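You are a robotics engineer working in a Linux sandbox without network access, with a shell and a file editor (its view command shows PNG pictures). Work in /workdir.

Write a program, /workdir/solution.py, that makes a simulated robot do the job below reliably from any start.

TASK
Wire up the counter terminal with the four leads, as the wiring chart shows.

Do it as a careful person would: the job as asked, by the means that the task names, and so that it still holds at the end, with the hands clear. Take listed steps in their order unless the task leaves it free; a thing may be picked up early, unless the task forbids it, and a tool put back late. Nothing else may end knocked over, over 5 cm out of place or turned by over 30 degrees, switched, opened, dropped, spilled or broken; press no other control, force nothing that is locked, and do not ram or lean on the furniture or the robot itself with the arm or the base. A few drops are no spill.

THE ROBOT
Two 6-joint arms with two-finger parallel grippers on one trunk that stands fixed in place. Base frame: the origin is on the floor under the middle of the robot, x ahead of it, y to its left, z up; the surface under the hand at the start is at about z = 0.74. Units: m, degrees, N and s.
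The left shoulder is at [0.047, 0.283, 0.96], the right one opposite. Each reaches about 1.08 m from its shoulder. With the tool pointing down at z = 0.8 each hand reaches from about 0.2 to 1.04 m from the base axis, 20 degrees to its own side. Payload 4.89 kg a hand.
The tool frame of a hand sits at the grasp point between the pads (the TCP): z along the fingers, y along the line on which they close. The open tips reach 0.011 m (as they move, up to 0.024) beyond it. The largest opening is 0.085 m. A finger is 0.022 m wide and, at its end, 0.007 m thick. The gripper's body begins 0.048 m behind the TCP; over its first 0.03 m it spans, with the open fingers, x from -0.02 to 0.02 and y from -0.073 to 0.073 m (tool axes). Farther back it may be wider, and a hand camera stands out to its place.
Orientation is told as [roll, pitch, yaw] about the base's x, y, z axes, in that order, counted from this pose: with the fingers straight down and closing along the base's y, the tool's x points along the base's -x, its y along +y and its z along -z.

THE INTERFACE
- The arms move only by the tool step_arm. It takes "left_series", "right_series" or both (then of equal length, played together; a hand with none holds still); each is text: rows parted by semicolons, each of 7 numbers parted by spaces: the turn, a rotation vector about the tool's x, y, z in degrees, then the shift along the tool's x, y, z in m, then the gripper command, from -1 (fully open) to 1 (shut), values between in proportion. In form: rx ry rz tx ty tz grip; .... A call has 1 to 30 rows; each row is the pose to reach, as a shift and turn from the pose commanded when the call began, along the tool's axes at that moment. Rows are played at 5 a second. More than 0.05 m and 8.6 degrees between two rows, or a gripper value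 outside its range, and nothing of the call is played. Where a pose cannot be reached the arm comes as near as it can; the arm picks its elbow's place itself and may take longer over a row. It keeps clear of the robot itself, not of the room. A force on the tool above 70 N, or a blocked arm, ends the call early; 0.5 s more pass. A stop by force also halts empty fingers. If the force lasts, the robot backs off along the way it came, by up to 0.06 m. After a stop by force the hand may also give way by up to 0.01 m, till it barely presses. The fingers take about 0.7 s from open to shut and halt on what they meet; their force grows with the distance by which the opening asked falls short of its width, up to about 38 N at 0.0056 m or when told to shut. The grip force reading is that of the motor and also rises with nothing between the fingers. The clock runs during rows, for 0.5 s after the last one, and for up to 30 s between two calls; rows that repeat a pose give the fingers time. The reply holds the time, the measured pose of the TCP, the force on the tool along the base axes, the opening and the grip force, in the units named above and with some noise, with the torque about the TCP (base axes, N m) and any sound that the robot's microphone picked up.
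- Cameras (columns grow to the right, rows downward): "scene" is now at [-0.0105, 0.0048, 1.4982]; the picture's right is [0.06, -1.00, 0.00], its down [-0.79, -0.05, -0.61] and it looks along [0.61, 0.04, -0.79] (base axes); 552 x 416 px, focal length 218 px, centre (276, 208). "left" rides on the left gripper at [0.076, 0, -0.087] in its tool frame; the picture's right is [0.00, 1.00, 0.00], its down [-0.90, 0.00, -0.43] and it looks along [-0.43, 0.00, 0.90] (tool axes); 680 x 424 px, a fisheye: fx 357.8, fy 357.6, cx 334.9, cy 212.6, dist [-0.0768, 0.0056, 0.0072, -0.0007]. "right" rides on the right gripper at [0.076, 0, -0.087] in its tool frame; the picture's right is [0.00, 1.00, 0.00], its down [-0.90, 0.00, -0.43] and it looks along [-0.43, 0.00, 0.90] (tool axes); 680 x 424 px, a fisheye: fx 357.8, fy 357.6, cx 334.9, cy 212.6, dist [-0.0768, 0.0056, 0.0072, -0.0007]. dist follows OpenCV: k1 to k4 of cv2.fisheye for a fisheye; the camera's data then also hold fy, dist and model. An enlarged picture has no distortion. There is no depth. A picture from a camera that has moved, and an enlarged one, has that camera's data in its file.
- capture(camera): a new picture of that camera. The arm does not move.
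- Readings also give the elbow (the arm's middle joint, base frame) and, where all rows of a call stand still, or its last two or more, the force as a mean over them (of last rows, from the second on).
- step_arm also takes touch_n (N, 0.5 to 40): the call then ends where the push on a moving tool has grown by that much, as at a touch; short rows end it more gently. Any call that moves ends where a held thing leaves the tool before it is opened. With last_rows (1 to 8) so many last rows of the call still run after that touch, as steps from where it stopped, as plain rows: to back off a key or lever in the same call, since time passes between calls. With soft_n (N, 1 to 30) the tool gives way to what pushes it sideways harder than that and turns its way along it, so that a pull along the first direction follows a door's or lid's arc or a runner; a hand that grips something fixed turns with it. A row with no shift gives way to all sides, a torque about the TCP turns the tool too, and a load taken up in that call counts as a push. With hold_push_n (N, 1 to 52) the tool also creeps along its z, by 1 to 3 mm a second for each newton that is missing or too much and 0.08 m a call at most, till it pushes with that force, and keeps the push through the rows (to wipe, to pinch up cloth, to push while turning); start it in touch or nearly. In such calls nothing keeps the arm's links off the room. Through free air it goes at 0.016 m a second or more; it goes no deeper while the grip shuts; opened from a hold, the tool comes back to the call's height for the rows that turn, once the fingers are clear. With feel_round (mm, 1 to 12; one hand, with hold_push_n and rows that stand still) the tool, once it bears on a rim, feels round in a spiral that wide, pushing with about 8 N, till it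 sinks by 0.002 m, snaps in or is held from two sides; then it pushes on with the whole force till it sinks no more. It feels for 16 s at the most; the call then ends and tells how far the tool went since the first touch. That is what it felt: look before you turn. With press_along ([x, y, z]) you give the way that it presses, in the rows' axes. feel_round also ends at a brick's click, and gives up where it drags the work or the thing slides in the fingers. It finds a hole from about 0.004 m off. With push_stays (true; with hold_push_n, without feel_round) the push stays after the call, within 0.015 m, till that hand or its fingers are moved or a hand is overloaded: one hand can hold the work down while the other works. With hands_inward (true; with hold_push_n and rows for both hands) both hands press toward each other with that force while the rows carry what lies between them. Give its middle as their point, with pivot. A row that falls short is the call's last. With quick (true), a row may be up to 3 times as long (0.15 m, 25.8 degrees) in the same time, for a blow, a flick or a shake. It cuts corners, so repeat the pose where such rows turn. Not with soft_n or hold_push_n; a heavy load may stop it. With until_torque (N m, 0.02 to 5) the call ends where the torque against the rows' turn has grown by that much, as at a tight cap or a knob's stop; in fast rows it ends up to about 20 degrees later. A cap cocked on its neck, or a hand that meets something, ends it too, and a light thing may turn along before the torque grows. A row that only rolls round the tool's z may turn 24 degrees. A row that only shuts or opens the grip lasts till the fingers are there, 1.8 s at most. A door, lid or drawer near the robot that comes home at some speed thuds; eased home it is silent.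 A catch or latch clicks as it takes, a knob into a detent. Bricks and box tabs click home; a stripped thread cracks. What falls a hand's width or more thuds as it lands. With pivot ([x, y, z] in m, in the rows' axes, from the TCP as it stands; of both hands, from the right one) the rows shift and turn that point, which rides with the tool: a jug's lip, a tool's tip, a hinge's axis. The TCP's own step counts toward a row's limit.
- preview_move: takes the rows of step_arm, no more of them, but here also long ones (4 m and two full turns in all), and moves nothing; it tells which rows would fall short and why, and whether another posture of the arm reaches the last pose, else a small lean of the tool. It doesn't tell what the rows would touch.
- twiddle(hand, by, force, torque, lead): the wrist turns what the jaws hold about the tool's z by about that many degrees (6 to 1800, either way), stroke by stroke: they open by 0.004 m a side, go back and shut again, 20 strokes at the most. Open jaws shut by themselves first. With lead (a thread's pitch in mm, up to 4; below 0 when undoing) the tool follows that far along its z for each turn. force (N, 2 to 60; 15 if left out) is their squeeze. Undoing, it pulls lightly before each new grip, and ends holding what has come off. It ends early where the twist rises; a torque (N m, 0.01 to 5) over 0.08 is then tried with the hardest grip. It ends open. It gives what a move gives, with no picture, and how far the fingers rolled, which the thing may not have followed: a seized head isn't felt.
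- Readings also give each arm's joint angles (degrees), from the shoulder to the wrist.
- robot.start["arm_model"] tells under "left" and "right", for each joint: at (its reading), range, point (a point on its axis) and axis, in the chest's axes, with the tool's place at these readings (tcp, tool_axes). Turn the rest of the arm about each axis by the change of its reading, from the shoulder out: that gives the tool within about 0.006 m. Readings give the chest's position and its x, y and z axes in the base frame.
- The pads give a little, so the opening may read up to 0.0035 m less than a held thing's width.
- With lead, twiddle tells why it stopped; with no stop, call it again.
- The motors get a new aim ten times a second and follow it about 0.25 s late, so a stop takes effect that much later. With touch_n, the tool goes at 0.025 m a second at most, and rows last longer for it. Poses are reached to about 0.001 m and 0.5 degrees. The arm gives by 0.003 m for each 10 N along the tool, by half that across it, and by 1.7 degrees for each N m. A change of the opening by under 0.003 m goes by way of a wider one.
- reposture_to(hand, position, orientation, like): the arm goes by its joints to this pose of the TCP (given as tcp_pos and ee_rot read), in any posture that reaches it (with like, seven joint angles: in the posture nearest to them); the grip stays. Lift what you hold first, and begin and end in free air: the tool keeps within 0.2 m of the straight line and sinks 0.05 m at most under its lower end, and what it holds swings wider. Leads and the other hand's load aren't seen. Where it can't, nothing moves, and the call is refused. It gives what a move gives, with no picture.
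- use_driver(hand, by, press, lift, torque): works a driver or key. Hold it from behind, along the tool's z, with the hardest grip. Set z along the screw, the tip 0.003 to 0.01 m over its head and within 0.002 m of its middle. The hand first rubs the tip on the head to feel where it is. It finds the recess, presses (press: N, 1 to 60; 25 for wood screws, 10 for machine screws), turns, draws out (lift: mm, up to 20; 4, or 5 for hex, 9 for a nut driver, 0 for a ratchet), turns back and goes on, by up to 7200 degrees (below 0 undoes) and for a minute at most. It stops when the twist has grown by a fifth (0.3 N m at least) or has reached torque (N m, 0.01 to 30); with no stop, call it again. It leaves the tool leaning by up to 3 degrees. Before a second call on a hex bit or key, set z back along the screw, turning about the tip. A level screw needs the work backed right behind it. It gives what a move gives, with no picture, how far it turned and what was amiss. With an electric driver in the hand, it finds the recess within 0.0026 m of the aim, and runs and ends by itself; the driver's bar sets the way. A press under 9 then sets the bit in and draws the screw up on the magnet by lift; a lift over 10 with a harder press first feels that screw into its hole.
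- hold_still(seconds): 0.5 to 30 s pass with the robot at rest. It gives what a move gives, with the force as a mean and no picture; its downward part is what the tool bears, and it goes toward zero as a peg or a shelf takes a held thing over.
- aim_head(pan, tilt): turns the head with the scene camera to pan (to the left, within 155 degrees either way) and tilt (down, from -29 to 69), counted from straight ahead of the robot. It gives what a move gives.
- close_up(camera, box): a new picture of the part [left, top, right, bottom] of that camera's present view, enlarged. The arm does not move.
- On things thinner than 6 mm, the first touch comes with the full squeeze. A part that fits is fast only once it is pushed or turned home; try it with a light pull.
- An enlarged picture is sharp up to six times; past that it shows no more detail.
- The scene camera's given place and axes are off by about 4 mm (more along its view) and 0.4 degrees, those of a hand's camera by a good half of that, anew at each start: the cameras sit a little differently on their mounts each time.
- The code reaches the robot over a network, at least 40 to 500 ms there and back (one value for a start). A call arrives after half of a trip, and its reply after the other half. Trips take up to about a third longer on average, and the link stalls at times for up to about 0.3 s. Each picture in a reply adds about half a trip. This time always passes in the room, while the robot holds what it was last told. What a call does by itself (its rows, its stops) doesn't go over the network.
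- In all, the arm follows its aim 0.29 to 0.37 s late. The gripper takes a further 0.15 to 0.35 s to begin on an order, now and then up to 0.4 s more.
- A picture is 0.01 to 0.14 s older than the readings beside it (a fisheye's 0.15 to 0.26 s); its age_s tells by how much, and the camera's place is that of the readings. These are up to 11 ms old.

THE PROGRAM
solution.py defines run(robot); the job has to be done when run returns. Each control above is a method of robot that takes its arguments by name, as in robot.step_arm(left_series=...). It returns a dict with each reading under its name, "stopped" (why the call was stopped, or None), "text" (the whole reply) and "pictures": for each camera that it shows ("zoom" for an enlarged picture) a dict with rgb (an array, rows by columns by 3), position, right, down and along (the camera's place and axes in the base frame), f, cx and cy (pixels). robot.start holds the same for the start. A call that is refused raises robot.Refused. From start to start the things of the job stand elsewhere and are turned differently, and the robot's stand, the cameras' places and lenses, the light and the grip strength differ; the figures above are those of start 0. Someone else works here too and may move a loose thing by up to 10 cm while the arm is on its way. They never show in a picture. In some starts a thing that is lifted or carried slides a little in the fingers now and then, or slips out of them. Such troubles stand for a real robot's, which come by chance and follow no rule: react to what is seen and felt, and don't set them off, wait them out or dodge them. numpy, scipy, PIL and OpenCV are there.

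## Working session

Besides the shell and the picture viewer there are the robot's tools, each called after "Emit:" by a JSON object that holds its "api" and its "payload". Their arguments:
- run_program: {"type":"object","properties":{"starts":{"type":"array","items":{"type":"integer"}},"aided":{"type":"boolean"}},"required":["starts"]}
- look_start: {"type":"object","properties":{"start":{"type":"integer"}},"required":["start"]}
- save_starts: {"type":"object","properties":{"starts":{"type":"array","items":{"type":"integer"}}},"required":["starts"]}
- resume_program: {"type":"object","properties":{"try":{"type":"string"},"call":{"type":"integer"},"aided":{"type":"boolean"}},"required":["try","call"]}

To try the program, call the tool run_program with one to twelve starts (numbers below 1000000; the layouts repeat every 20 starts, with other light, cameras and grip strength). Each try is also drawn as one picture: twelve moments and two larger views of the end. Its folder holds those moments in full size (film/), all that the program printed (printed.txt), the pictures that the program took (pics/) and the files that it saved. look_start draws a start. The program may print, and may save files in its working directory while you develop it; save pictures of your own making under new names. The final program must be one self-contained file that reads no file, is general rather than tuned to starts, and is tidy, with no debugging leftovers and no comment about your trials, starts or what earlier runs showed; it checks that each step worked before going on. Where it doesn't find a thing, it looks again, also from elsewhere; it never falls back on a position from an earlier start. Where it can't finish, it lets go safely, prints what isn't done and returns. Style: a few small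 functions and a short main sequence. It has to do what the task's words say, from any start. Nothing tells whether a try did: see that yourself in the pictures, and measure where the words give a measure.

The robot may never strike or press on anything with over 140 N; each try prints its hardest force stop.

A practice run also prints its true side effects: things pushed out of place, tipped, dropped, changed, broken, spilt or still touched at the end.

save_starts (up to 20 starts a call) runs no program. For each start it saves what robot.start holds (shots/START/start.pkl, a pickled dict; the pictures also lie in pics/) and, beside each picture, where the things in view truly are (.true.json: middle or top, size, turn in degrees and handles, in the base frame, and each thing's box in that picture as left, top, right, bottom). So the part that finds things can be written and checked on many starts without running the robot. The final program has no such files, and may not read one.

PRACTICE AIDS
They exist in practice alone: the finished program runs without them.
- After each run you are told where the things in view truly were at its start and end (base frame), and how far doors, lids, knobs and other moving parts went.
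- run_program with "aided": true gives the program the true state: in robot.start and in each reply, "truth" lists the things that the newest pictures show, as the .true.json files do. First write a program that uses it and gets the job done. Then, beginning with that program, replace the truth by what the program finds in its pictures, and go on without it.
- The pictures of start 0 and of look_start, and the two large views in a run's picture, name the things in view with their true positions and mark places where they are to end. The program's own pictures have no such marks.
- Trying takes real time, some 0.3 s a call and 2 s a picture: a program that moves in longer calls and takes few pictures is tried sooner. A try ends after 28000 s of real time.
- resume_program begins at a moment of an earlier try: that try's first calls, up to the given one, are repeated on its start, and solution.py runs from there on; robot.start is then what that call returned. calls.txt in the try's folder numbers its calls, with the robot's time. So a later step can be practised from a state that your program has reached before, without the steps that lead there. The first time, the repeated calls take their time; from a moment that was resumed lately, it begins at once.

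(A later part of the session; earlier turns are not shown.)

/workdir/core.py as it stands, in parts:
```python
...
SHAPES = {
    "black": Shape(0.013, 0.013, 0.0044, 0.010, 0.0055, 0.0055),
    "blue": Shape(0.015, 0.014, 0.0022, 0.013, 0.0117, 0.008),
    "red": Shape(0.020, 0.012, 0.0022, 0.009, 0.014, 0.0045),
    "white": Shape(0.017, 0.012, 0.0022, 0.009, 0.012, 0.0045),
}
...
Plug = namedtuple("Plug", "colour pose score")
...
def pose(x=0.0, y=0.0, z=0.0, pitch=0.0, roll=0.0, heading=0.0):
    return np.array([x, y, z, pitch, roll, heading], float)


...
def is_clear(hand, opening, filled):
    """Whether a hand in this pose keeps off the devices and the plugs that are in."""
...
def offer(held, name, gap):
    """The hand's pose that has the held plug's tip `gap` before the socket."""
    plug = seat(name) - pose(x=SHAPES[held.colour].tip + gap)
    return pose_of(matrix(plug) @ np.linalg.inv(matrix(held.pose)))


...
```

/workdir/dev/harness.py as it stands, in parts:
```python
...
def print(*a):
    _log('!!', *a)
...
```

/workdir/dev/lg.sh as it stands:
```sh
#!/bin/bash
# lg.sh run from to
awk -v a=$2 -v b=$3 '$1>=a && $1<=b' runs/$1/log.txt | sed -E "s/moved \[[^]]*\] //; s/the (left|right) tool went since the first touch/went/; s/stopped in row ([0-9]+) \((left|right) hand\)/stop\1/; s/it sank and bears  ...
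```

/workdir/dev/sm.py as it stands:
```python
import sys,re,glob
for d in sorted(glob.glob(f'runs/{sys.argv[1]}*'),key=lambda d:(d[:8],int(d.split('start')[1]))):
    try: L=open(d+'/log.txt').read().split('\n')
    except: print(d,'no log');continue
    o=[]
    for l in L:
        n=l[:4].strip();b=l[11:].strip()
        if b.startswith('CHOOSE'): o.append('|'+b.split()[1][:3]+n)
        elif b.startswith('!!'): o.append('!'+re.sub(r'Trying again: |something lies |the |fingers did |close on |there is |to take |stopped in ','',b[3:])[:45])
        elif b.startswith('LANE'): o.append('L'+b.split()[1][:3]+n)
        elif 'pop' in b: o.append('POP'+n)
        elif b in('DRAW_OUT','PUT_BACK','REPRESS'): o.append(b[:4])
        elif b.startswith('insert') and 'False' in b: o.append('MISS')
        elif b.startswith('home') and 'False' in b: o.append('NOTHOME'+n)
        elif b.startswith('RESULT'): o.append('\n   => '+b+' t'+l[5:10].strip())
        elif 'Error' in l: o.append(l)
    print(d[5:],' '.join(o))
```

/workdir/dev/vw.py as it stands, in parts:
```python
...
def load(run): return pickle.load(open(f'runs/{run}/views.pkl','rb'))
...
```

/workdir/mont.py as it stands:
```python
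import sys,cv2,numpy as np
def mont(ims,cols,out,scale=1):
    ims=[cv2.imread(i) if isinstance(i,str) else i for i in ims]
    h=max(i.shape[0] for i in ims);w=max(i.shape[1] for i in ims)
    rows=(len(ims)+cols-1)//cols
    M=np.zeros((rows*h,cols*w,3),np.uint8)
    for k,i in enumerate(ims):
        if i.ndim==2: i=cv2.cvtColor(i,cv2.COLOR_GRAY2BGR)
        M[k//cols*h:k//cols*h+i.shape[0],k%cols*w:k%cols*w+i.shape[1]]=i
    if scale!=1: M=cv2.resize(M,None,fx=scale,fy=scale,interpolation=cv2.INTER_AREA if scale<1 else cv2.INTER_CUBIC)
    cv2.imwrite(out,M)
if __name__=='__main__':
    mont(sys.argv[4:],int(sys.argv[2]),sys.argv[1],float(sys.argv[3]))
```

Emit:
{"api": "run_program", "payload": {"starts": [100,110,117,101,103,104,105,107,108,112,113,114], "aided": true}}

```text
start 100: the program ran to its end; ended at 748 s after 391 calls; force stops 0; side effects: none; picture: runs/014_start100/film.png
truly, at the start (base frame, m): black power lead middle [0.386, 0.222, 0.742]; black power plug middle [0.431, 0.086, 0.746], turned -152.0 degrees; black power plug middle [0.473, 0.108, 0.746], turned -152.0 degrees; blue network lead middle [0.705, 0.253, 0.742]; blue network plug middle [0.668, 0.136, 0.747], turned 154.0 degrees; blue network plug middle [0.711, 0.115, 0.747], turned 154.0 degrees; red video lead middle [0.697, -0.334, 0.742]; red video plug middle [0.665, -0.206, 0.746], turned 7.0 degrees; red video plug middle [0.712, -0.201, 0.746], turned 7.0 degrees; white printer lead middle [0.453, -0.168, 0.742]; white printer plug middle [0.445, -0.021, 0.746], turned -6.0 degrees; white printer plug middle [0.493, -0.026, 0.746], turned -6.0 degrees
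truly, at the end (base frame, m): black power lead middle [0.586, 0.208, 0.761]; black power plug middle [0.713, 0.088, 0.781], turned -90.0 degrees; black power plug middle [0.713, 0.327, 0.781], turned -90.0 degrees; blue network lead middle [0.594, 0.124, 0.761]; blue network plug middle [0.715, 0.044, 0.781], turned -90.0 degrees; blue network plug middle [0.715, 0.235, 0.78], turned -90.0 degrees; red video lead middle [0.593, -0.097, 0.761]; red video plug middle [0.713, 0.0, 0.781], turned -90.0 degrees; red video plug middle [0.713, -0.2, 0.78], turned -91.0 degrees; white printer lead middle [0.582, -0.212, 0.76]; white printer plug middle [0.713, -0.088, 0.781], turned -90.0 degrees; white printer plug middle [0.713, -0.335, 0.781], turned -91.0 degrees

start 110: the program ran to its end; ended at 836 s after 377 calls; force stops 0; side effects: none; picture: runs/014_start110/film.png
truly, at the start (base frame, m): black power lead middle [0.546, 0.076, 0.742]; black power plug middle [0.548, -0.067, 0.746], turned -169.0 degrees; black power plug middle [0.595, -0.058, 0.746], turned -169.0 degrees; blue network lead middle [0.804, 0.137, 0.742]; blue network plug middle [0.772, 0.015, 0.747], turned 162.0 degrees; blue network plug middle [0.817, 0.0, 0.747], turned 162.0 degrees; red video lead middle [0.644, -0.329, 0.745]; red video plug middle [0.696, -0.206, 0.746], turned -35.0 degrees; red video plug middle [0.735, -0.234, 0.746], turned -34.0 degrees; white printer lead middle [0.609, -0.32, 0.742]; white printer plug middle [0.534, -0.193, 0.746], turned 17.0 degrees; white printer plug middle [0.579, -0.174, 0.746], turned 21.0 degrees
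truly, at the end (base frame, m): black power lead middle [0.686, 0.108, 0.761]; black power plug middle [0.813, -0.012, 0.781], turned -90.0 degrees; black power plug middle [0.813, 0.227, 0.781], turned -90.0 degrees; blue network lead middle [0.694, 0.028, 0.76]; blue network plug middle [0.815, -0.056, 0.781], turned -90.0 degrees; blue network plug middle [0.815, 0.135, 0.78], turned -90.0 degrees; red video lead middle [0.693, -0.199, 0.762]; red video plug middle [0.813, -0.1, 0.781], turned -90.0 degrees; red video plug middle [0.813, -0.3, 0.781], turned -91.0 degrees; white printer lead middle [0.682, -0.311, 0.761]; white printer plug middle [0.813, -0.188, 0.782], turned -90.0 degrees; white printer plug middle [0.813, -0.435, 0.781], turned -91.0 degrees

start 117: the program ran to its end; ended at 1009 s after 493 calls; force stops 0; side effects: none; picture: runs/014_start117/film.png
truly, at the start (base frame, m): black power lead middle [0.533, 0.236, 0.744]; black power plug middle [0.43, 0.134, 0.746], turned 144.0 degrees; black power plug middle [0.471, 0.111, 0.746], turned 142.0 degrees; blue network lead middle [0.593, 0.275, 0.745]; blue network plug middle [0.641, 0.151, 0.747], turned -146.0 degrees; blue network plug middle [0.683, 0.173, 0.747], turned -149.0 degrees; red video lead middle [0.624, -0.134, 0.744]; red video plug middle [0.619, 0.002, 0.746], turned -17.0 degrees; red video plug middle [0.665, -0.012, 0.746], turned -17.0 degrees; white printer lead middle [0.589, -0.228, 0.742]; white printer plug middle [0.55, -0.086, 0.746], turned 6.0 degrees; white printer plug middle [0.597, -0.081, 0.746], turned 6.0 degrees
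truly, at the end (base frame, m): black power lead middle [0.663, 0.175, 0.772]; black power plug middle [0.713, 0.327, 0.781], turned 141.0 degrees; black power plug middle [0.713, 0.088, 0.781], turned 90.0 degrees; blue network lead middle [0.592, 0.142, 0.76]; blue network plug middle [0.715, 0.045, 0.78], turned -93.0 degrees; blue network plug middle [0.715, 0.234, 0.78], turned -89.0 degrees; red video lead middle [0.594, -0.108, 0.762]; red video plug middle [0.713, 0.0, 0.781], turned -90.0 degrees; red video plug middle [0.713, -0.2, 0.781], turned -91.0 degrees; white printer lead middle [0.582, -0.212, 0.76]; white printer plug middle [0.713, -0.088, 0.781], turned -90.0 degrees; white printer plug middle [0.713, -0.335, 0.781], turned -91.0 degrees

start 101: the program ran to its end; ended at 735 s after 332 calls; force stops 0; side effects: none; picture: runs/014_start101/film.png
truly, at the start (base frame, m): black power lead middle [0.49, 0.168, 0.742]; black power plug middle [0.456, 0.029, 0.746], turned 176.0 degrees; black power plug middle [0.504, 0.026, 0.746], turned 176.0 degrees; blue network lead middle [0.69, 0.264, 0.742]; blue network plug middle [0.635, 0.141, 0.747], turned 166.0 degrees; blue network plug middle [0.681, 0.13, 0.747], turned 166.0 degrees; red video lead middle [0.656, -0.187, 0.742]; red video plug middle [0.612, -0.062, 0.746], turned 9.0 degrees; red video plug middle [0.66, -0.054, 0.746], turned 9.0 degrees; white printer lead middle [0.565, -0.245, 0.742]; white printer plug middle [0.49, -0.117, 0.746], turned 21.0 degrees; white printer plug middle [0.535, -0.1, 0.746], turned 21.0 degrees; wiring chart middle [0.983, 0.054, 0.873], turned -89.0 degrees
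truly, at the end (base frame, m): black power lead middle [0.636, 0.208, 0.761]; black power plug middle [0.763, 0.088, 0.781], turned -91.0 degrees; black power plug middle [0.763, 0.327, 0.781], turned -90.0 degrees; blue network lead middle [0.642, 0.139, 0.76]; blue network plug middle [0.765, 0.044, 0.781], turned -90.0 degrees; blue network plug middle [0.765, 0.235, 0.781], turned -90.0 degrees; red video lead middle [0.643, -0.1, 0.761]; red video plug middle [0.763, 0.0, 0.781], turned -90.0 degrees; red video plug middle [0.763, -0.2, 0.781], turned -91.0 degrees; white printer lead middle [0.632, -0.212, 0.76]; white printer plug middle [0.763, -0.088, 0.781], turned -90.0 degrees; white printer plug middle [0.763, -0.335, 0.781], turned -90.0 degrees

start 103: the program ran to its end; ended at 707 s after 359 calls; force stops 0; side effects: none; picture: runs/014_start103/film.png
truly, at the start (base frame, m): black power lead middle [0.67, 0.188, 0.742]; black power plug middle [0.684, 0.051, 0.746], turned -173.0 degrees; black power plug middle [0.731, 0.056, 0.746], turned -173.0 degrees; blue network lead middle [0.773, 0.329, 0.742]; blue network plug middle [0.713, 0.211, 0.747], turned 159.0 degrees; blue network plug middle [0.758, 0.194, 0.747], turned 159.0 degrees; red video lead middle [0.742, -0.23, 0.742]; red video plug middle [0.712, -0.101, 0.746], turned 3.0 degrees; red video plug middle [0.76, -0.099, 0.746], turned 3.0 degrees; white printer lead middle [0.566, -0.237, 0.742]; white printer plug middle [0.6, -0.093, 0.746], turned -23.0 degrees; white printer plug middle [0.644, -0.112, 0.746], turned -23.0 degrees
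truly, at the end (base frame, m): black power lead middle [0.687, 0.201, 0.761]; black power plug middle [0.813, 0.088, 0.781], turned -90.0 degrees; black power plug middle [0.813, 0.327, 0.781], turned -90.0 degrees; blue network lead middle [0.692, 0.136, 0.76]; blue network plug middle [0.815, 0.044, 0.781], turned -90.0 degrees; blue network plug middle [0.815, 0.235, 0.781], turned -90.0 degrees; red video lead middle [0.693, -0.1, 0.761]; red video plug middle [0.813, 0.0, 0.781], turned -90.0 degrees; red video plug middle [0.813, -0.2, 0.781], turned -91.0 degrees; white printer lead middle [0.682, -0.212, 0.759]; white printer plug middle [0.813, -0.088, 0.781], turned -90.0 degrees; white printer plug middle [0.813, -0.335, 0.78], turned -90.0 degrees

start 104: the program ran to its end; ended at 780 s after 377 calls; force stops 0; side effects: none; picture: runs/014_start104/film.png
truly, at the start (base frame, m): black power lead middle [0.488, 0.139, 0.742]; black power plug middle [0.552, 0.011, 0.746], turned -144.0 degrees; black power plug middle [0.59, 0.04, 0.746], turned -144.0 degrees; blue network lead middle [0.591, 0.292, 0.742]; blue network plug middle [0.635, 0.165, 0.747], turned -151.0 degrees; blue network plug middle [0.677, 0.188, 0.747], turned -151.0 degrees; red video lead middle [0.671, -0.205, 0.742]; red video plug middle [0.592, -0.1, 0.746], turned 30.0 degrees; red video plug middle [0.634, -0.076, 0.746], turned 30.0 degrees; white printer lead middle [0.427, -0.219, 0.742]; white printer plug middle [0.481, -0.082, 0.746], turned -31.0 degrees; white printer plug middle [0.522, -0.106, 0.746], turned -31.0 degrees
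truly, at the end (base frame, m): black power lead middle [0.586, 0.207, 0.761]; black power plug middle [0.713, 0.088, 0.781], turned -90.0 degrees; black power plug middle [0.713, 0.327, 0.781], turned -90.0 degrees; blue network lead middle [0.592, 0.14, 0.76]; blue network plug middle [0.715, 0.044, 0.781], turned -90.0 degrees; blue network plug middle [0.715, 0.235, 0.78], turned -90.0 degrees; red video lead middle [0.593, -0.097, 0.761]; red video plug middle [0.713, 0.0, 0.781], turned -89.0 degrees; red video plug middle [0.713, -0.2, 0.781], turned -91.0 degrees; white printer lead middle [0.582, -0.212, 0.76]; white printer plug middle [0.713, -0.088, 0.781], turned -90.0 degrees; white printer plug middle [0.713, -0.335, 0.78], turned -90.0 degrees

start 105: the program ran to its end; ended at 623 s after 318 calls; force stops 0; side effects: none; picture: runs/014_start105/film.png
truly, at the start (base frame, m): black power lead middle [0.464, 0.188, 0.742]; black power plug middle [0.503, 0.05, 0.746], turned -154.0 degrees; black power plug middle [0.547, 0.071, 0.746], turned -154.0 degrees; blue network lead middle [0.647, 0.192, 0.742]; blue network plug middle [0.651, 0.058, 0.747], turned -168.0 degrees; blue network plug middle [0.698, 0.068, 0.747], turned -168.0 degrees; red video lead middle [0.624, -0.185, 0.742]; red video plug middle [0.579, -0.057, 0.746], turned -3.0 degrees; red video plug middle [0.627, -0.059, 0.746], turned -3.0 degrees; white printer lead middle [0.48, -0.291, 0.742]; white printer plug middle [0.542, -0.157, 0.746], turned -34.0 degrees; white printer plug middle [0.582, -0.184, 0.746], turned -34.0 degrees
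truly, at the end (base frame, m): black power lead middle [0.636, 0.208, 0.761]; black power plug middle [0.763, 0.088, 0.781], turned -90.0 degrees; black power plug middle [0.763, 0.327, 0.781], turned -90.0 degrees; blue network lead middle [0.642, 0.139, 0.76]; blue network plug middle [0.765, 0.044, 0.781], turned -90.0 degrees; blue network plug middle [0.765, 0.235, 0.78], turned -90.0 degrees; red video lead middle [0.645, -0.11, 0.761]; red video plug middle [0.763, 0.0, 0.78], turned -90.0 degrees; red video plug middle [0.763, -0.199, 0.781], turned -91.0 degrees; white printer lead middle [0.632, -0.211, 0.76]; white printer plug middle [0.763, -0.088, 0.781], turned -90.0 degrees; white printer plug middle [0.763, -0.334, 0.781], turned -91.0 degrees

start 107: the program ran to its end; ended at 659 s after 341 calls; force stops 0; side effects: none; picture: runs/014_start107/film.png
truly, at the start (base frame, m): black power lead middle [0.438, 0.132, 0.742]; black power plug middle [0.489, -0.001, 0.746], turned -149.0 degrees; black power plug middle [0.531, 0.024, 0.746], turned -149.0 degrees; blue network lead middle [0.573, 0.207, 0.742]; blue network plug middle [0.591, 0.074, 0.747], turned -162.0 degrees; blue network plug middle [0.637, 0.089, 0.747], turned -162.0 degrees; red video lead middle [0.535, -0.282, 0.742]; red video plug middle [0.555, -0.15, 0.746], turned -19.0 degrees; red video plug middle [0.601, -0.166, 0.746], turned -19.0 degrees; white printer lead middle [0.411, -0.285, 0.742]; white printer plug middle [0.432, -0.139, 0.746], turned -17.0 degrees; white printer plug middle [0.478, -0.153, 0.746], turned -17.0 degrees
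truly, at the end (base frame, m): black power lead middle [0.587, 0.108, 0.76]; black power plug middle [0.713, -0.012, 0.781], turned -90.0 degrees; black power plug middle [0.714, 0.227, 0.78], turned -90.0 degrees; blue network lead middle [0.592, 0.039, 0.759]; blue network plug middle [0.715, -0.056, 0.781], turned -90.0 degrees; blue network plug middle [0.716, 0.135, 0.78], turned -90.0 degrees; red video lead middle [0.593, -0.2, 0.761]; red video plug middle [0.713, -0.1, 0.78], turned -90.0 degrees; red video plug middle [0.713, -0.3, 0.781], turned -91.0 degrees; white printer lead middle [0.582, -0.312, 0.761]; white printer plug middle [0.713, -0.188, 0.781], turned -90.0 degrees; white printer plug middle [0.713, -0.435, 0.781], turned -90.0 degrees

start 108: the program ran to its end; ended at 748 s after 392 calls; force stops 0; side effects: none; picture: runs/014_start108/film.png
truly, at the start (base frame, m): black power lead middle [0.492, 0.219, 0.742]; black power plug middle [0.502, 0.077, 0.746], turned -166.0 degrees; black power plug middle [0.548, 0.088, 0.746], turned -166.0 degrees; blue network lead middle [0.591, 0.237, 0.742]; blue network plug middle [0.637, 0.111, 0.747], turned -150.0 degrees; blue network plug middle [0.679, 0.135, 0.747], turned -150.0 degrees; red video lead middle [0.606, -0.13, 0.742]; red video plug middle [0.549, -0.011, 0.746], turned 15.0 degrees; red video plug middle [0.595, 0.002, 0.746], turned 15.0 degrees; white printer lead middle [0.495, -0.289, 0.742]; white printer plug middle [0.473, -0.143, 0.746], turned -1.0 degrees; white printer plug middle [0.521, -0.144, 0.746], turned -1.0 degrees; wiring chart middle [0.948, 0.186, 0.873], turned -89.0 degrees
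truly, at the end (base frame, m): black power lead middle [0.586, 0.258, 0.761]; black power plug middle [0.713, 0.138, 0.781], turned -90.0 degrees; black power plug middle [0.713, 0.377, 0.781], turned -90.0 degrees; blue network lead middle [0.592, 0.189, 0.76]; blue network plug middle [0.715, 0.094, 0.781], turned -90.0 degrees; blue network plug middle [0.715, 0.285, 0.781], turned -90.0 degrees; red video lead middle [0.593, -0.05, 0.762]; red video plug middle [0.713, 0.05, 0.781], turned -90.0 degrees; red video plug middle [0.713, -0.15, 0.781], turned -91.0 degrees; white printer lead middle [0.582, -0.162, 0.761]; white printer plug middle [0.713, -0.038, 0.781], turned -90.0 degrees; white printer plug middle [0.713, -0.285, 0.781], turned -90.0 degrees; camera head middle [0.445, -0.785, 0.764], turned -90.0 degrees

start 112: the program ran to its end; ended at 691 s after 335 calls; force stops 0; side effects: none; picture: runs/014_start112/film.png
truly, at the start (base frame, m): black power lead middle [0.54, 0.327, 0.743]; black power plug middle [0.499, 0.184, 0.746], turned 170.0 degrees; black power plug middle [0.538, 0.192, 0.746], turned 169.0 degrees; blue network lead middle [0.607, 0.264, 0.742]; blue network plug middle [0.622, 0.132, 0.747], turned -167.0 degrees; blue network plug middle [0.669, 0.144, 0.747], turned -162.0 degrees; red video lead middle [0.589, -0.083, 0.742]; red video plug middle [0.562, 0.047, 0.746], turned 1.0 degrees; red video plug middle [0.61, 0.048, 0.746], turned 1.0 degrees; white printer lead middle [0.502, -0.148, 0.742]; white printer plug middle [0.476, -0.003, 0.746], turned 1.0 degrees; white printer plug middle [0.524, -0.002, 0.746], turned 1.0 degrees; wiring chart middle [0.948, 0.214, 0.873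], turned -88.0 degrees
truly, at the end (base frame, m): black power lead middle [0.586, 0.308, 0.761]; black power plug middle [0.713, 0.188, 0.781], turned -90.0 degrees; black power plug middle [0.713, 0.427, 0.781], turned -90.0 degrees; blue network lead middle [0.592, 0.24, 0.76]; blue network plug middle [0.715, 0.144, 0.78], turned -90.0 degrees; blue network plug middle [0.715, 0.335, 0.78], turned -90.0 degrees; red video lead middle [0.593, 0.0, 0.761]; red video plug middle [0.713, 0.1, 0.781], turned -90.0 degrees; red video plug middle [0.713, -0.1, 0.781], turned -91.0 degrees; white printer lead middle [0.582, -0.112, 0.761]; white printer plug middle [0.713, 0.012, 0.782], turned -90.0 degrees; white printer plug middle [0.713, -0.235, 0.781], turned -90.0 degrees; camera head middle [0.445, -0.735, 0.764], turned -90.0 degrees; parcel guide middle [0.585, -0.735, 0.749], turned -90.0 degrees

start 113: the program ran to its end; ended at 748 s after 357 calls; force stops 0; side effects: none; picture: runs/014_start113/film.png
truly, at the start (base frame, m): black power lead middle [0.564, 0.221, 0.742]; black power plug middle [0.493, 0.098, 0.746], turned 160.0 degrees; black power plug middle [0.538, 0.081, 0.746], turned 160.0 degrees; blue network lead middle [0.655, 0.382, 0.742]; blue network plug middle [0.701, 0.255, 0.747], turned -150.0 degrees; blue network plug middle [0.742, 0.279, 0.747], turned -150.0 degrees; red video lead middle [0.642, -0.126, 0.742]; red video plug middle [0.614, 0.004, 0.746], turned 2.0 degrees; red video plug middle [0.662, 0.006, 0.746], turned 2.0 degrees; white printer lead middle [0.568, -0.268, 0.742]; white printer plug middle [0.53, -0.126, 0.746], turned 6.0 degrees; white printer plug middle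 [0.577, -0.121, 0.746], turned 6.0 degrees
truly, at the end (base frame, m): black power lead middle [0.636, 0.259, 0.761]; black power plug middle [0.763, 0.138, 0.781], turned -90.0 degrees; black power plug middle [0.763, 0.377, 0.781], turned -91.0 degrees; blue network lead middle [0.642, 0.19, 0.76]; blue network plug middle [0.765, 0.094, 0.781], turned -90.0 degrees; blue network plug middle [0.765, 0.285, 0.781], turned -90.0 degrees; red video lead middle [0.643, -0.049, 0.762]; red video plug middle [0.763, 0.05, 0.781], turned -90.0 degrees; red video plug middle [0.763, -0.15, 0.781], turned -91.0 degrees; white printer lead middle [0.631, -0.16, 0.761]; white printer plug middle [0.763, -0.038, 0.781], turned -90.0 degrees; white printer plug middle [0.763, -0.284, 0.781], turned -93.0 degrees; camera head middle [0.495, -0.785, 0.764], turned -90.0 degrees

start 114: the program ran to its end; ended at 1423 s after 639 calls; force stops 0; side effects: none; picture: runs/014_start114/film.png
truly, at the start (base frame, m): black power lead middle [0.425, 0.225, 0.742]; black power plug middle [0.475, 0.091, 0.746], turned -150.0 degrees; black power plug middle [0.516, 0.115, 0.746], turned -150.0 degrees; blue network lead middle [0.688, 0.215, 0.742]; blue network plug middle [0.622, 0.107, 0.747], turned 146.0 degrees; blue network plug middle [0.662, 0.08, 0.747], turned 146.0 degrees; red video lead middle [0.603, -0.143, 0.743]; red video plug middle [0.651, -0.019, 0.746], turned -31.0 degrees; red video plug middle [0.692, -0.044, 0.746], turned -31.0 degrees; white printer lead middle [0.534, -0.204, 0.743]; white printer plug middle [0.443, -0.087, 0.746], turned 28.0 degrees; white printer plug middle [0.486, -0.064, 0.746], turned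 28.0 degrees
truly, at the end (base frame, m): black power lead middle [0.587, 0.208, 0.761]; black power plug middle [0.713, 0.088, 0.781], turned -90.0 degrees; black power plug middle [0.713, 0.327, 0.781], turned -90.0 degrees; blue network lead middle [0.593, 0.129, 0.76]; blue network plug middle [0.715, 0.044, 0.78], turned -90.0 degrees; blue network plug middle [0.715, 0.235, 0.78], turned -90.0 degrees; red video lead middle [0.596, -0.115, 0.757]; red video plug middle [0.713, -0.001, 0.78], turned -88.0 degrees; red video plug middle [0.713, -0.199, 0.78], turned -92.0 degrees; white printer lead middle [0.62, -0.207, 0.773]; white printer plug middle [0.713, -0.088, 0.781], turned -90.0 degrees; white printer plug middle [0.713, -0.335, 0.781], turned -91.0 degrees
```

```bash
cd /workdir; python3 dev/sm.py 014
```

```text
014_start100 Lbla32 Lblu45 Lblu60 Lblu74 Lwhi92 Lwhi107 Lred120 Lred136 |blu153 |blu179 |bla210 |bla236 |red265 |red290 |whi318 |whi344 
   => RESULT 8 real 714 cpu 57 t748
014_start101 Lbla32 Lbla45 Lwhi64 Lwhi80 |blu96 |blu122 |bla151 |bla175 |red202 |red230 |whi259 |whi283 
   => RESULT 8 real 635 cpu 51 t735
014_start103 Lbla32 Lbla47 Lbla61 Lblu75 Lwhi91 Lwhi105 |blu123 |blu148 |bla174 |bla201 |red231 |red260 |whi287 |whi314 
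   => RESULT 8 real 677 cpu 54 t707
014_start104 Lbla32 Lbla46 Lbla61 Lblu76 Lblu91 Lwhi108 Lwhi122 |blu140 |blu167 |bla197 |bla225 |red251 |red277 |whi306 |whi332 
   => RESULT 8 real 693 cpu 56 t779
014_start105 Lbla32 Lbla45 Lwhi61 Lwhi76 |blu92 |blu116 |bla142 |bla168 |red195 |red221 |whi249 |whi274 
   => RESULT 8 real 571 cpu 50 t623
014_start107 Lbla32 Lbla46 Lwhi64 Lwhi78 |blu95 |blu121 |bla148 |bla176 |red208 |red237 |whi266 |whi294 
   => RESULT 8 real 599 cpu 51 t659
014_start108 Lbla32 Lbla45 Lbla60 Lblu73 Lblu88 Lwhi105 Lwhi118 |blu135 |blu163 |bla191 |bla221 |red251 |red277 |whi304 DRAW |whi323 |whi347 
   => RESULT 8 real 713 cpu 57 t748
014_start110 Lbla32 Lbla45 Lblu61 Lblu75 Lblu89 Lwhi106 Lwhi120 |blu138 |blu166 |bla193 |bla221 |red249 |red276 |whi304 |whi331 
   => RESULT 8 real 756 cpu 56 t836
014_start112 Lbla33 Lbla46 Lwhi62 Lwhi75 |blu92 |blu116 |bla145 |bla174 |red204 |red231 |whi260 |whi289 
   => RESULT 8 real 623 cpu 51 t691
014_start113 Lbla32 Lbla46 Lblu59 Lblu73 Lwhi91 Lwhi105 |blu122 |blu147 |bla173 |bla200 |red228 |red255 |whi283 |whi309 
   => RESULT 8 real 663 cpu 54 t748
014_start114 Lbla32 Lbla46 Lblu61 Lwhi78 Lwhi93 Lwhi109 Lwhi125 Lwhi142 Lwhi158 Lwhi173 |blu191 PUT_ |blu214 PUT_ |blu236 DRAW |blu254 |blu282 |bla309 |bla335 |red363 |red391 Lwhi417 Lwhi432 Lwhi446 Lwhi462 Lwhi477 Lwhi492 Lwhi507 Lwhi522 Lwhi536 Lwhi550 |whi566 |whi593 
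   => RESULT 8 real 1346 cpu 87 t1422
014_start117 Lbla32 Lbla47 Lbla60 Lwhi78 Lwhi92 Lwhi106 |blu123 |blu148 Lbla173 Lbla187 Lbla203 !not black cable alone. Lbla213 !not black cable alone. Lbla223 Lbla237 Lbla250 Lbla263 Lbla277 Lbla290 |bla304 |bla339 |red367 |red394 |whi421 |whi447 
   => RESULT 7 real 928 cpu 69 t1008
```

```bash
cd /workdir && cat > dev/ids.sh <<'E'
#!/bin/bash
grep " search " runs/$1/log.txt | awk '{printf "%s(%s) ", $4,$1}'; echo
E
chmod +x dev/ids.sh; dev/ids.sh 014_start114; dev/ids.sh 014_start117; dev/lg.sh 014_start114 190 256 150
```

```text
13(32) 14(46) 15(61) 16(75) 17(78) 18(93) 19(109) 20(125) 21(142) 22(158) 23(173) 24(188) 25(191) 30(214) 35(236) 37(254) 42(282) 47(307) 48(309) 53(335) 58(363) 63(391) 68(417) 69(432) 70(446) 71(462) 72(477) 73(492) 74(507) 75(522) 76(536) 77(550) 78(566) 83(593) 
13(32) 14(47) 15(60) 16(75) 17(78) 18(92) 19(106) 20(120) 21(123) 26(148) 31(173) 32(187) 33(203) 34(213) 35(223) 36(237) 37(250) 38(263) 39(277) 40(290) 41(304) 46(339) 51(367) 56(394) 61(419) 62(421) 67(447) 
 191 443 search 25 [(blu, [-151 98 7 -100], 0.99), (blu, [-70 82 7 -100], 0.99), (bla, [-313 106 6.5 -90], 0.95), (bla, [-367 86 6.5 -90], 0.86)]
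 191 443 CHOOSE blue [-70 82 7 0 0 -100] router LAN {blue: 0, black: 0}
 193 447 fit inspect [26] blue [-69.9 81.4 7 0 0 -99.2] sc 0.91 err [0.8 -0.2 0.7 0 0 -0.2] h14
 194 447 grasp 8 ([-69 87.4 26.6 -12 0 -99.2], 0.023, 1.0)
 197 454 fit locate [26, 27] blue [-70.1 81.4 8.1 1.7 0.7 -98.9] sc 0.91 err [0.6 -0.2 1.7 1.7 0.7 0.1] h14
 198 454 grasp 9 ([-69.3 86.6 26.4 -10.3 0 -98.9], 0.023, 1.0)
 202 466 shut 0.0152 [-69.4 86.5 26.2 -10.3 0.3 -98.7]
 205 473 fit measure_held [28] blue [1.3 0.1 -19.4 9.5 0 0] sc 0.47 err [0 0.5 0.9 -0.5 -0.2 -0.1] h16 prior [0.5 0.4 1.6 2]
 207 476 fit measure_held [29] blue [1 -0 -18.2 11.9 0 0] sc 0.44 err [-0.2 0.5 2.1 2.1 -0.3 -0.1] h15 prior [0.2 0.7 0.9 -0.3]
 207 476 PUT_BACK
 214 495 search 30 [(blu, [-149 96 7 -100], 1.0), (blu, [-70 79 7 -100], 0.99), (bla, [-313 107 6.5 -90], 0.93), (bla, [-367 82 6.5 -90], 0.82)]
 214 495 CHOOSE blue [-70 79 7 0 0 -100] router LAN {blue: 1, black: 0}
 216 499 fit inspect [31] blue [-68.7 80 6.9 0 0 -98.5] sc 0.91 err [0.1 -0.6 0.6 0 0 -0.6] h14
 217 499 grasp 7 ([-67.8 86.1 26.6 -12 0 -98.5], 0.023, 1.0)
 220 506 fit locate [31, 32] blue [-69.1 80.1 8.1 2.1 0.8 -98.1] sc 0.90 err [-0.3 -0.5 1.7 2.1 0.8 -0.2] h14
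 221 506 grasp 9 ([-68.3 85.2 26.4 -9.9 0 -98.1], 0.023, 1.0)
 224 517 shut 0.0146 [-68.4 85.3 25.7 -9.9 0.2 -98.1]
 227 523 fit measure_held [33] blue [1.2 -0.2 -18.7 10.5 -0 0] sc 0.45 err [0.4 0.1 1 0.6 0.4 0.8] h16 prior [1.3 0.2 1.4 2.1]
 229 526 fit measure_held [34] blue [2.2 -0.1 -20.1 7 -0 0] sc 0.44 err [0.8 0.1 -0.2 -2.6 -0.1 0.8] h14 prior [-0.2 0 1.2 0.9]
 229 526 PUT_BACK
 236 545 search 35 [(blu, [-150 93 7 -100], 0.99), (blu, [-69 80 7 -100], 0.99), (bla, [-313 107 6.5 -90], 0.93), (bla, [-367 87 6.5 -90], 0.83)]
 236 545 CHOOSE blue [-69 80 7 0 0 -100] router LAN {blue: 2, black: 0}
 238 550 fit inspect [36] blue [-68.4 79.2 6.9 0 0 -98.2] sc 0.91 err [0.3 -0.4 0.5 0 0 -0.3] h14
 238 550 DRAW_OUT
 239 550 grasp 689 ([-62.3 123.7 23.8 0 0 -92.2], 0.018, 0.5)
 246 568 shut 0.003 [-62.2 122.4 23.6 -0.2 0.1 -92.1]
 251 577 dragged (array([-0., -0.]),)
 254 584 search 37 [(blu, [-116 48 7 -100], 1.0), (blu, [-152 86 7 -100], 0.99), (bla, [-313 107 6.5 -90], 0.94), (bla, [-367 87 6.5 -90], 0.85)]
 254 584 CHOOSE blue [-116 48 7 0 0 -100] router LAN {blue: 3, black: 0}
 256 588 fit inspect [38] blue [-115.4 50.2 6.7 0 0 -100.1] sc 0.91 err [0.3 -0.4 0.3 0 0 -0.2] h14
```

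```bash
cd /workdir && python3 dev/vw.py 4 0.5 014_start114 17 18 19 20 21 22 23 24 58 63 68 69 70 72 78 83
```

```text
(no output)
```

View /workdir/v/a.png

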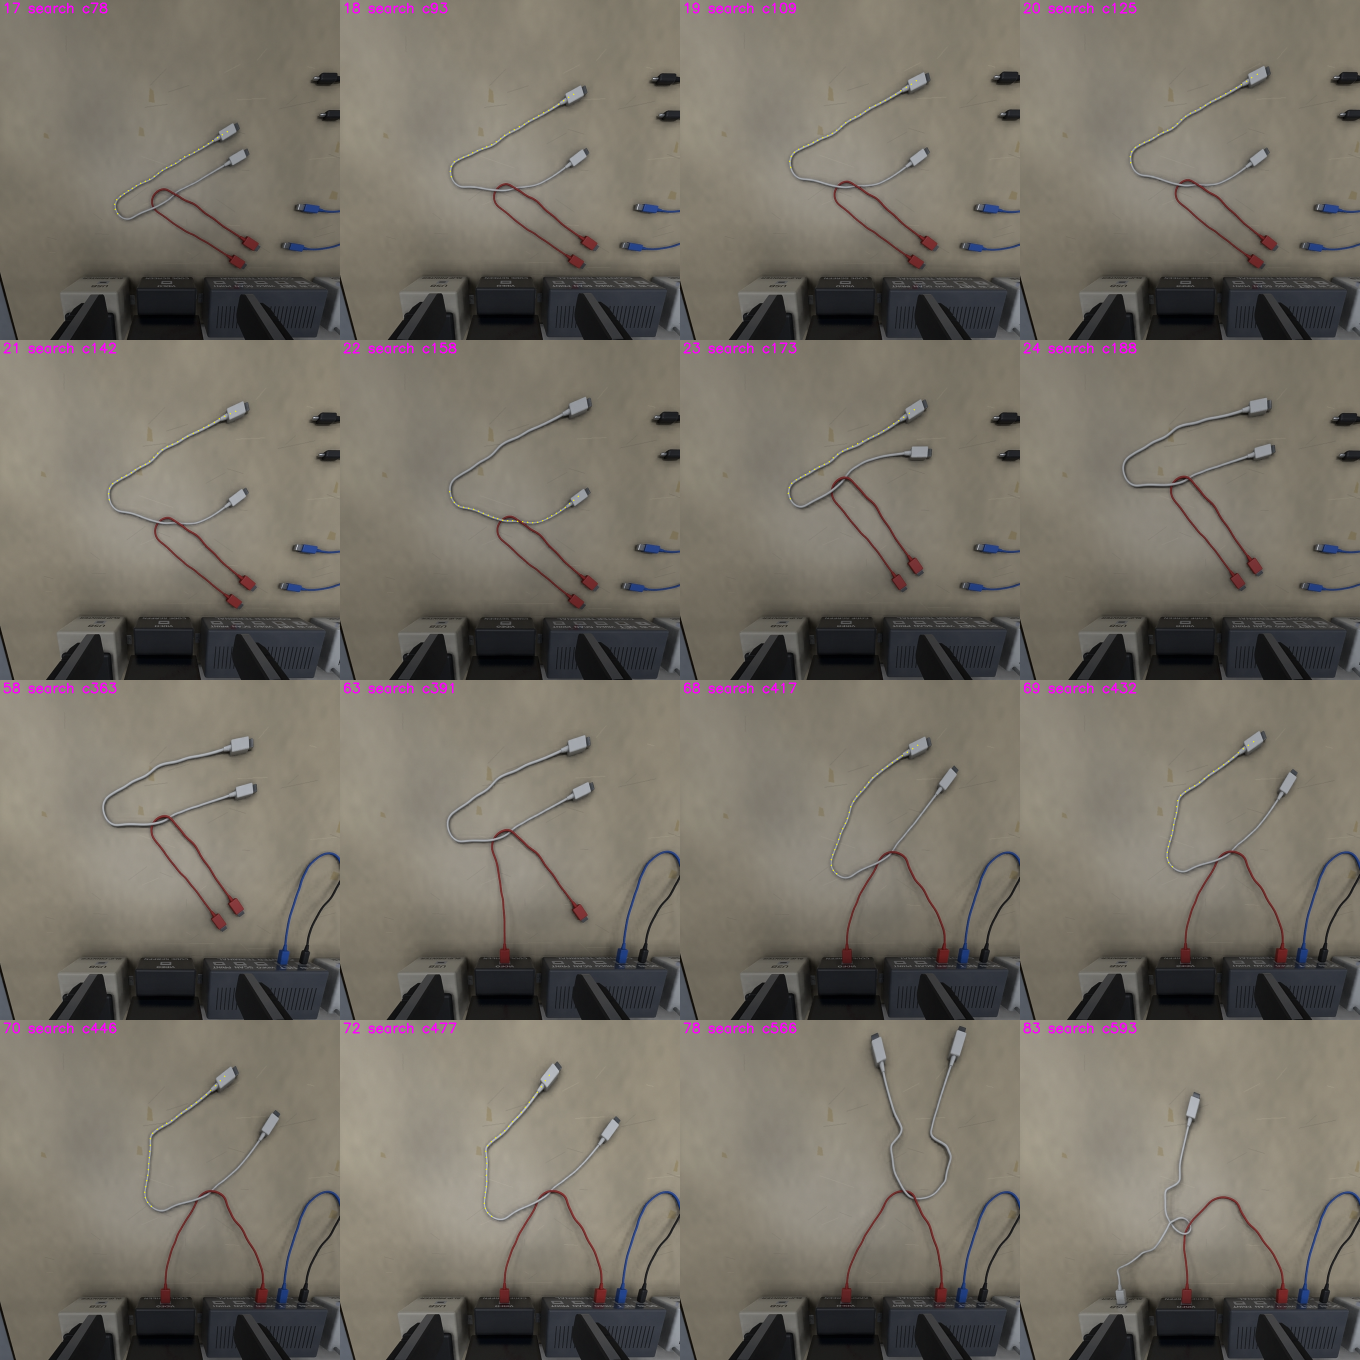

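```bash
cd /workdir && python3 - <<'E'
import sys; sys.argv=['x']
from dev.vw import *
import glob
V=load('014_start117')
ims=[pic(V,i) for i in (13,14,15,16,26,31,32,41,46)]
for r in ('014_start117','014_start114','013_start17'):
    f=sorted(glob.glob(f'runs/{r}/pics/*_scene.png'))[-1]
    ims.append(cv2.resize(cv2.imread(f)[110:290,200:380],(680,680),interpolation=cv2.INTER_CUBIC))
mont(ims,4,'v/a.png',0.5)
E
dev/lg.sh 014_start117 304 366 150
```

```text
 304 653 search 41 [(bla, [-334 82 6.5 160], 0.93), (bla, [-306 115 6.5 100], 0.91)]
 304 653 CHOOSE black [-334 82 6.5 0 0 160] battery 12 V {blue: 0, black: 0}
 306 657 fit inspect [42] black [-333.6 81 6.4 0 0 157.7] sc 0.89 err [-1.1 -0.6 -0.5 0 0 101.7] h13
 307 657 preview left hand would fall short: row 8, 9 (row 8: joint 6 at its end (1 is at the shoulder); short by 0.004 m and 12 degrees; another post
 308 657 preview left hand would fall short: row 8, 9 (row 8: joint 6 at its end (1 is at the shoulder); short by 0.002 m and 10 degrees; another post
 309 657 preview left hand would fall short: row 8, 9 (row 8: joint 6 at its end (1 is at the shoulder); short by 0.004 m and 12 degrees; another post
 310 657 preview left hand would fall short: row 8, 9 (row 8: joint 6 at its end (1 is at the shoulder); short by 0.002 m and 11 degrees; another post
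 311 657 grasp 15 ([-325.6 76 27 -20 0 145.7], 0.026, 1.0)
 315 668 fit locate [42, 43] black [-333.4 81.4 6.5 -1.1 -2.9 157.6] sc 0.85 err [-0.9 -0.3 -0.4 -1.1 -2.9 101.6] h13
 316 668 preview left hand would fall short: row 1, 2, 3, 4, 5, 6, 7, 8, 9 (row 1: joint 6 at its end (1 is at the shoulder); short by 0.007 m and 2 d
 317 668 preview left hand would fall short: row 5, 6, 7, 8, 9 (row 5: joint 6 at its end (1 is at the shoulder); short by 0.004 m and 143 degrees; an
 318 668 preview left hand would fall short: row 1, 2, 3, 4, 5, 6, 7, 8, 9 (row 1: joint 6 at its end (1 is at the shoulder); short by 0.007 m and 2 d
 319 668 preview left hand would fall short: row 5, 6, 7, 8, 9 (row 5: joint 6 at its end (1 is at the shoulder); short by 0.004 m and 143 degrees; an
 320 668 grasp 15 ([-325 76.1 27 -21.1 0 145.6], 0.027, 1.0)
 323 679 shut 0.013 [-324.8 76.1 27.5 -21.1 0.4 145.5]
 327 688 fit measure_held [44] black [2.5 0 -23.3 20.5 0 0] sc 0.44 err [1.6 1.1 -0.3 29.8 16 125.8] h15 prior [0.9 1.1 -0.2 29]
 331 695 . [stop10: touch] [1.0, -1.6, 1.5] [-34.9 326.5 61.5] 0.013
 332 700 . [went: [0.0076, -0.0007, 0.0011], heard: snap, stop6: sank] [-0.9, 0.0, 0.2] [-24.7 326 62.7] 0.013
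 332 700 insert battery 12 V True [0.8 -1 1.7 3.2 1 0.7]
 337 707 fit seated [45] black [-13.1 326.7 39.9 0.3 0 0.6] sc 0.73 err [4.5 0.7 -0.9 -2.7 0 122.6] h16
 337 707 home battery 12 V True
 339 710 search 46 [(bla, [-303 130 6.5 140], 0.93)]
 339 710 CHOOSE black [-303 130 6.5 0 0 140] terminal DC IN {blue: 0, black: 0}
 341 714 fit inspect [47] black [-303.9 129.1 6.6 0 0 138.3] sc 0.88 err [-0.6 1 0.7 0 0 -179.7] h13
 342 714 grasp 15 ([-296.8 122.8 27.2 -20 0 138.3], 0.021, 0.0)
 346 722 fit locate [47, 48] black [-303.6 129.5 6.5 -1 0.2 138.7] sc 0.86 err [-0.3 1.3 0.7 -1 0.2 -179.3] h13
 347 722 grasp 15 ([-296.1 122.9 27.3 -21 0 138.7], 0.021, 0.0)
 351 732 shut 0.0128 [-295.9 123.3 27.3 -20.8 0.1 138.6]
 355 740 fit measure_held [49] black [3.3 0.3 -23.8 19.7 -0 0] sc 0.47 err [2.6 0.3 -1 38.6 0.3 -179.9] h14 prior [1.2 -0 -0.2 38.7]
 358 746 . [stop10: touch] [0.2, 0.5, -0.3] [-35 87.7 61.4] 0.0128
 359 751 . [went: [0.0079, -0.0001, 0.0017], heard: snap, stop6: sank] [-0.7, 1.6, -1.6] [-24.6 87.7 63.2] 0.0129
 359 751 insert terminal DC IN True [1.4 -0 1.9 4 0.4 -0.1]
 364 758 fit seated [50] black [-14.5 88 40.2 -0.2 0 0.1] sc 0.76 err [3.6 0.1 -0.6 -3.2 0 -179.9] h16
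 364 758 home terminal DC IN True
```

View /workdir/v/a.png

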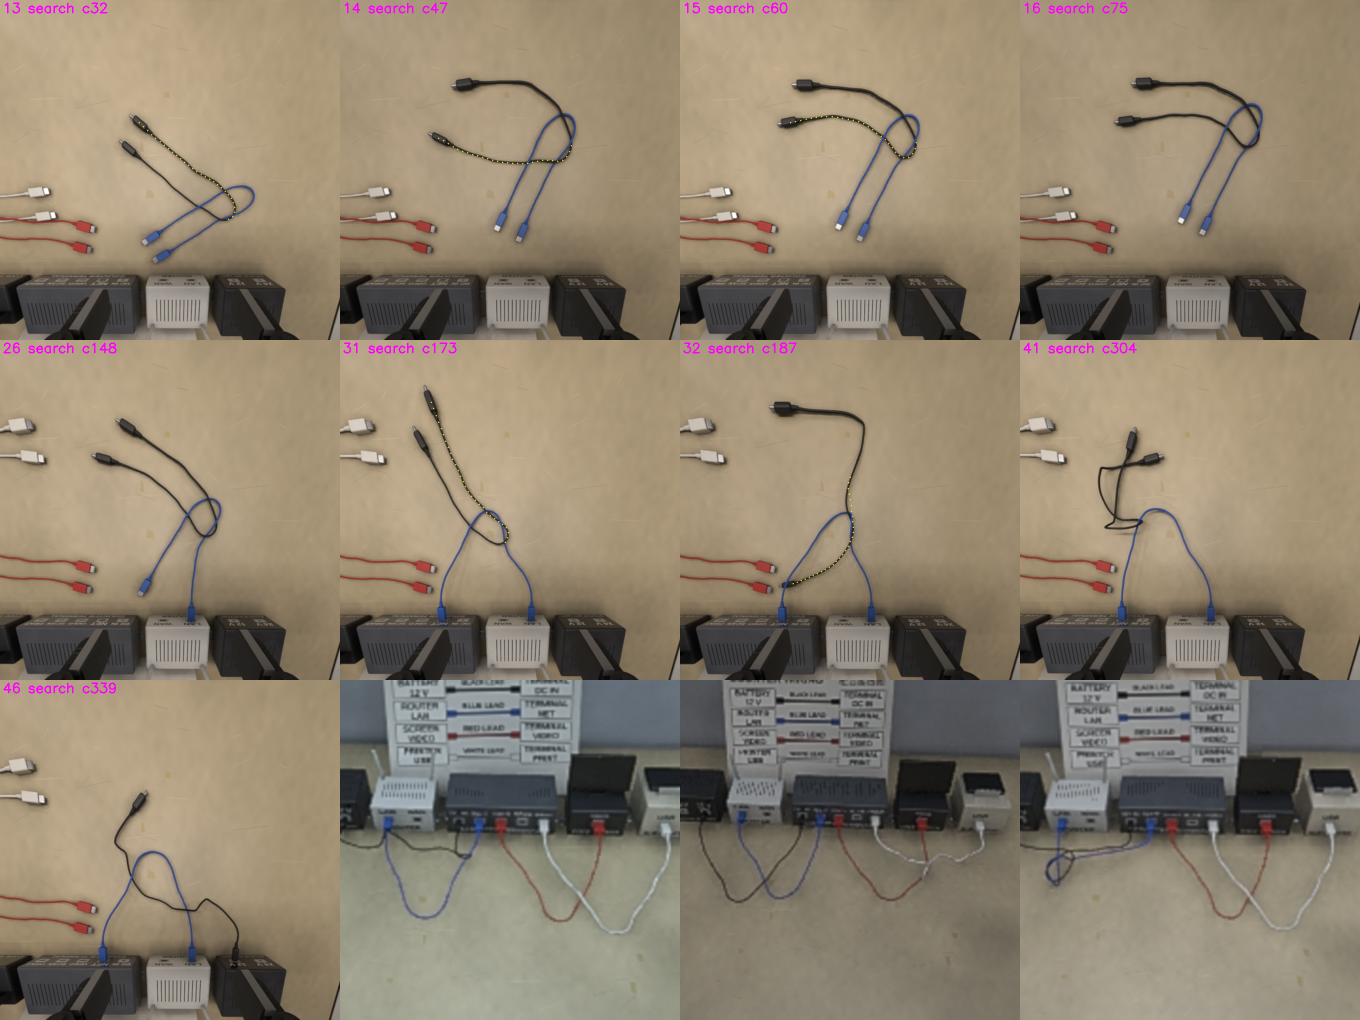

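```bash
cd /workdir && python3 - <<'E'
from core import *
for col,name in (('blue','router LAN'),('white','printer USB'),('black','battery 12 V')):
  for x in (0,0.001,0.002,0.004):
    print(col,x,[min([p for p in range(0,30) if is_clear(offer(Plug(col,pose(x,0,z,p),0),name,-SHAPES[col].tip),SHAPES[col].width+.008,set())]) for z in (-0.016,-0.019,-0.022)],end=' ')
  print()
E
grep -h "measure_held" runs/014_*/log.txt | sed -E 's/.*\] (black|blue|red|white) .* sc ([0-9.]+) err \[([^]]*)\].*prior \[([^]]*)\]/\1 \2 \3 \4/' | python3 -c "
import sys,numpy as np
np.set_printoptions(precision=1,suppress=True,linewidth=200)
R=[l.split() for l in sys.stdin]
for c in ('black','blue','red','white'):
    A=np.array([list(map(float,r[1:])) for r in R if r[0]==c]);A=A[abs(A[:,6])<20]
    print(c,len(A),'sc',A[:,0].min(),'meas',A[:,[1,3,4]].mean(0),A[:,[1,3,4]].std(0),abs(A[:,[1,3,4]]).max(0),'prior',A[:,[7,9,10]].mean(0),A[:,[7,9,10]].std(0),abs(A[:,[7,9,10]]).max(0))
"; grep -c "no longer\|does not lie" runs/01[34]_*/log.txt | grep -v ":0"
```

```text
black 22 sc 0.41 meas [ 0.7  0.2 -1.3] [0.7 0.9 0.7] [2.2 2.2 3.3] prior [ 0.2  1.1 -0.7] [0.6 0.7 1.1] [1.6 2.3 3.2]
blue 28 sc 0.42 meas [0.4 0.6 0.3] [0.8 1.1 1.2] [3.2 2.2 3.4] prior [0.3 0.5 1.1] [0.6 0.8 0.7] [1.3 2.  2.1]
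red 24 sc 0.46 meas [ 0.3  0.5 -0.9] [0.6 1.  1.2] [1.6 2.  3.6] prior [ 0.3 -0.  -0.3] [0.7 0.8 1.2] [1.9 1.6 4.2]
white 25 sc 0.42 meas [-0.1  1.3 -1.5] [0.8 0.8 1.5] [1.8 2.9 4.2] prior [0.4 0.3 0.8] [0.7 0.8 1.3] [1.8 2.9 4.4]Traceback (most recent call last):
  File "<stdin>", line 4, in <module>
ValueError: min() iterable argument is empty
```

```bash
cd /workdir && python3 - <<'E'
from core import *
col,name='blue','router LAN'
for m in (0,0.002):
 for x in (0,0.001,0.002,0.003,0.004):
    out=[]
    for z in (-0.016,-0.019,-0.022,-0.025):
        ok=[p for p in range(0,45) if is_clear(offer(Plug(col,pose(x,0,z,p),0),name,m-SHAPES[col].tip),SHAPES[col].width+.008,set())]
        out.append(ok and (ok[0],ok[-1]))
    print(m,x,out)
E
grep -h "measure_held" runs/014_*/log.txt | sed -E 's/.*\] (black|blue|red|white) \[([^]]*)\].*/\2/' | python3 -c "
import sys,numpy as np
np.set_printoptions(precision=1,suppress=True,linewidth=200)
A=np.loadtxt(sys.stdin);print(np.percentile(A[:,:4],[0,5,50,95,100],axis=0))"
grep -h " insert " runs/014_*/log.txt | sed -E 's/.*\[([^]]*)\].*/\1/' | python3 -c "
import sys,numpy as np
np.set_printoptions(precision=1,suppress=True,linewidth=200)
A=np.loadtxt(sys.stdin);print(np.percentile(A,[0,5,50,95,100],axis=0))"; grep -h "heard" runs/014_*/log.txt | grep -o "heard: [a-z, ]*" | sort | uniq -c
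```

```text
0 0 [[], (14, 44), (13, 44), (13, 44)]
0 0.001 [(14, 19), (13, 44), (13, 44), (13, 44)]
0 0.002 [(13, 44), (13, 44), (12, 44), (12, 44)]
0 0.003 [(13, 44), (12, 44), (12, 44), (12, 44)]
0 0.004 [(12, 44), (12, 44), (11, 44), (11, 44)]
0.002 0 [(13, 44), (13, 44), (12, 44), (12, 44)]
0.002 0.001 [(13, 44), (12, 44), (12, 44), (12, 44)]
0.002 0.002 [(12, 44), (12, 44), (11, 44), (11, 44)]
0.002 0.003 [(11, 44), (11, 44), (11, 44), (11, 44)]
0.002 0.004 [(11, 44), (11, 44), (10, 44), (10, 44)]
[[ -0.7  -0.8 -25.7   7. ]
 [ -0.1  -0.7 -24.8  14.9]
 [  1.8   0.2 -22.3  19.2]
 [  4.1   1.1 -20.1  20.5]
 [  6.6   1.3 -18.2  21.1]]
[[-0.6 -1.  -0.1  1.4 -1.8 -2.5]
 [-0.1 -0.4  1.2  2.9 -1.  -0.5]
 [ 1.1  0.1  2.   3.7  0.   0. ]
 [ 2.5  0.7  3.5  5.2  1.   0.3]
 [ 3.9  0.8  4.9  6.1  1.5  0.7]]
     96 heard: snap
      1 heard: thud
```

```bash
cd /workdir && grep -l "thud" runs/01[34]_*/log.txt; grep -h -B6 -A4 "thud" runs/01[34]_*/log.txt | cut -c1-200; grep -h " \. \[" runs/014_*/log.txt | grep -v "touch\|snap" | cut -c1-160 | head -20
```

```text
runs/014_start117/log.txt
 234   502   dragged ([np.float64(-0.05203864252621837), np.float64(-0.16842650640694426)], np.float64(-76.36037404417095))
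 237   508 search 36 [('bla', '[-278.0 38.0 6.5 -80.0]', 0.75), ('bla', '[-432.0 34.0 6.5 160.0]', 0.71)]
 237   508 LANE black -0.37
 238   508   grasp 579 ('[-309.6 59.7 23.8 0.0 0.0 23.0]', 0.018, 1.1)
 242   520   shut 0.0025 [-309.8 59.1 24.8 0.0 0.0 23.1]
 247   531   dragged ([np.float64(-0.06044558884893303), np.float64(0.14527557150157494)], np.float64(66.50064833726043))
 249   537    . ['heard: thud'] [0.7, -0.4, -0.3] [-80.8 189.6 300.9] 0.0854
 250   537 search 37 [('bla', '[-292.0 161.0 6.5 -150.0]', 1.0), ('bla', '[-456.0 84.0 6.5 -150.0]', 1.0)]
 250   537 LANE black -0.315
 251   537   grasp 603 ('[-224.9 193.4 23.8 0.0 0.0 5.0]', 0.018, 1.2)
 255   550   shut 0.0027 [-225.5 192.9 24.7 0.0 -0.1 5.1]
 249   537    . ['heard: thud'] [0.7, -0.4, -0.3] [-80.8 189.6 300.9] 0.0854
```

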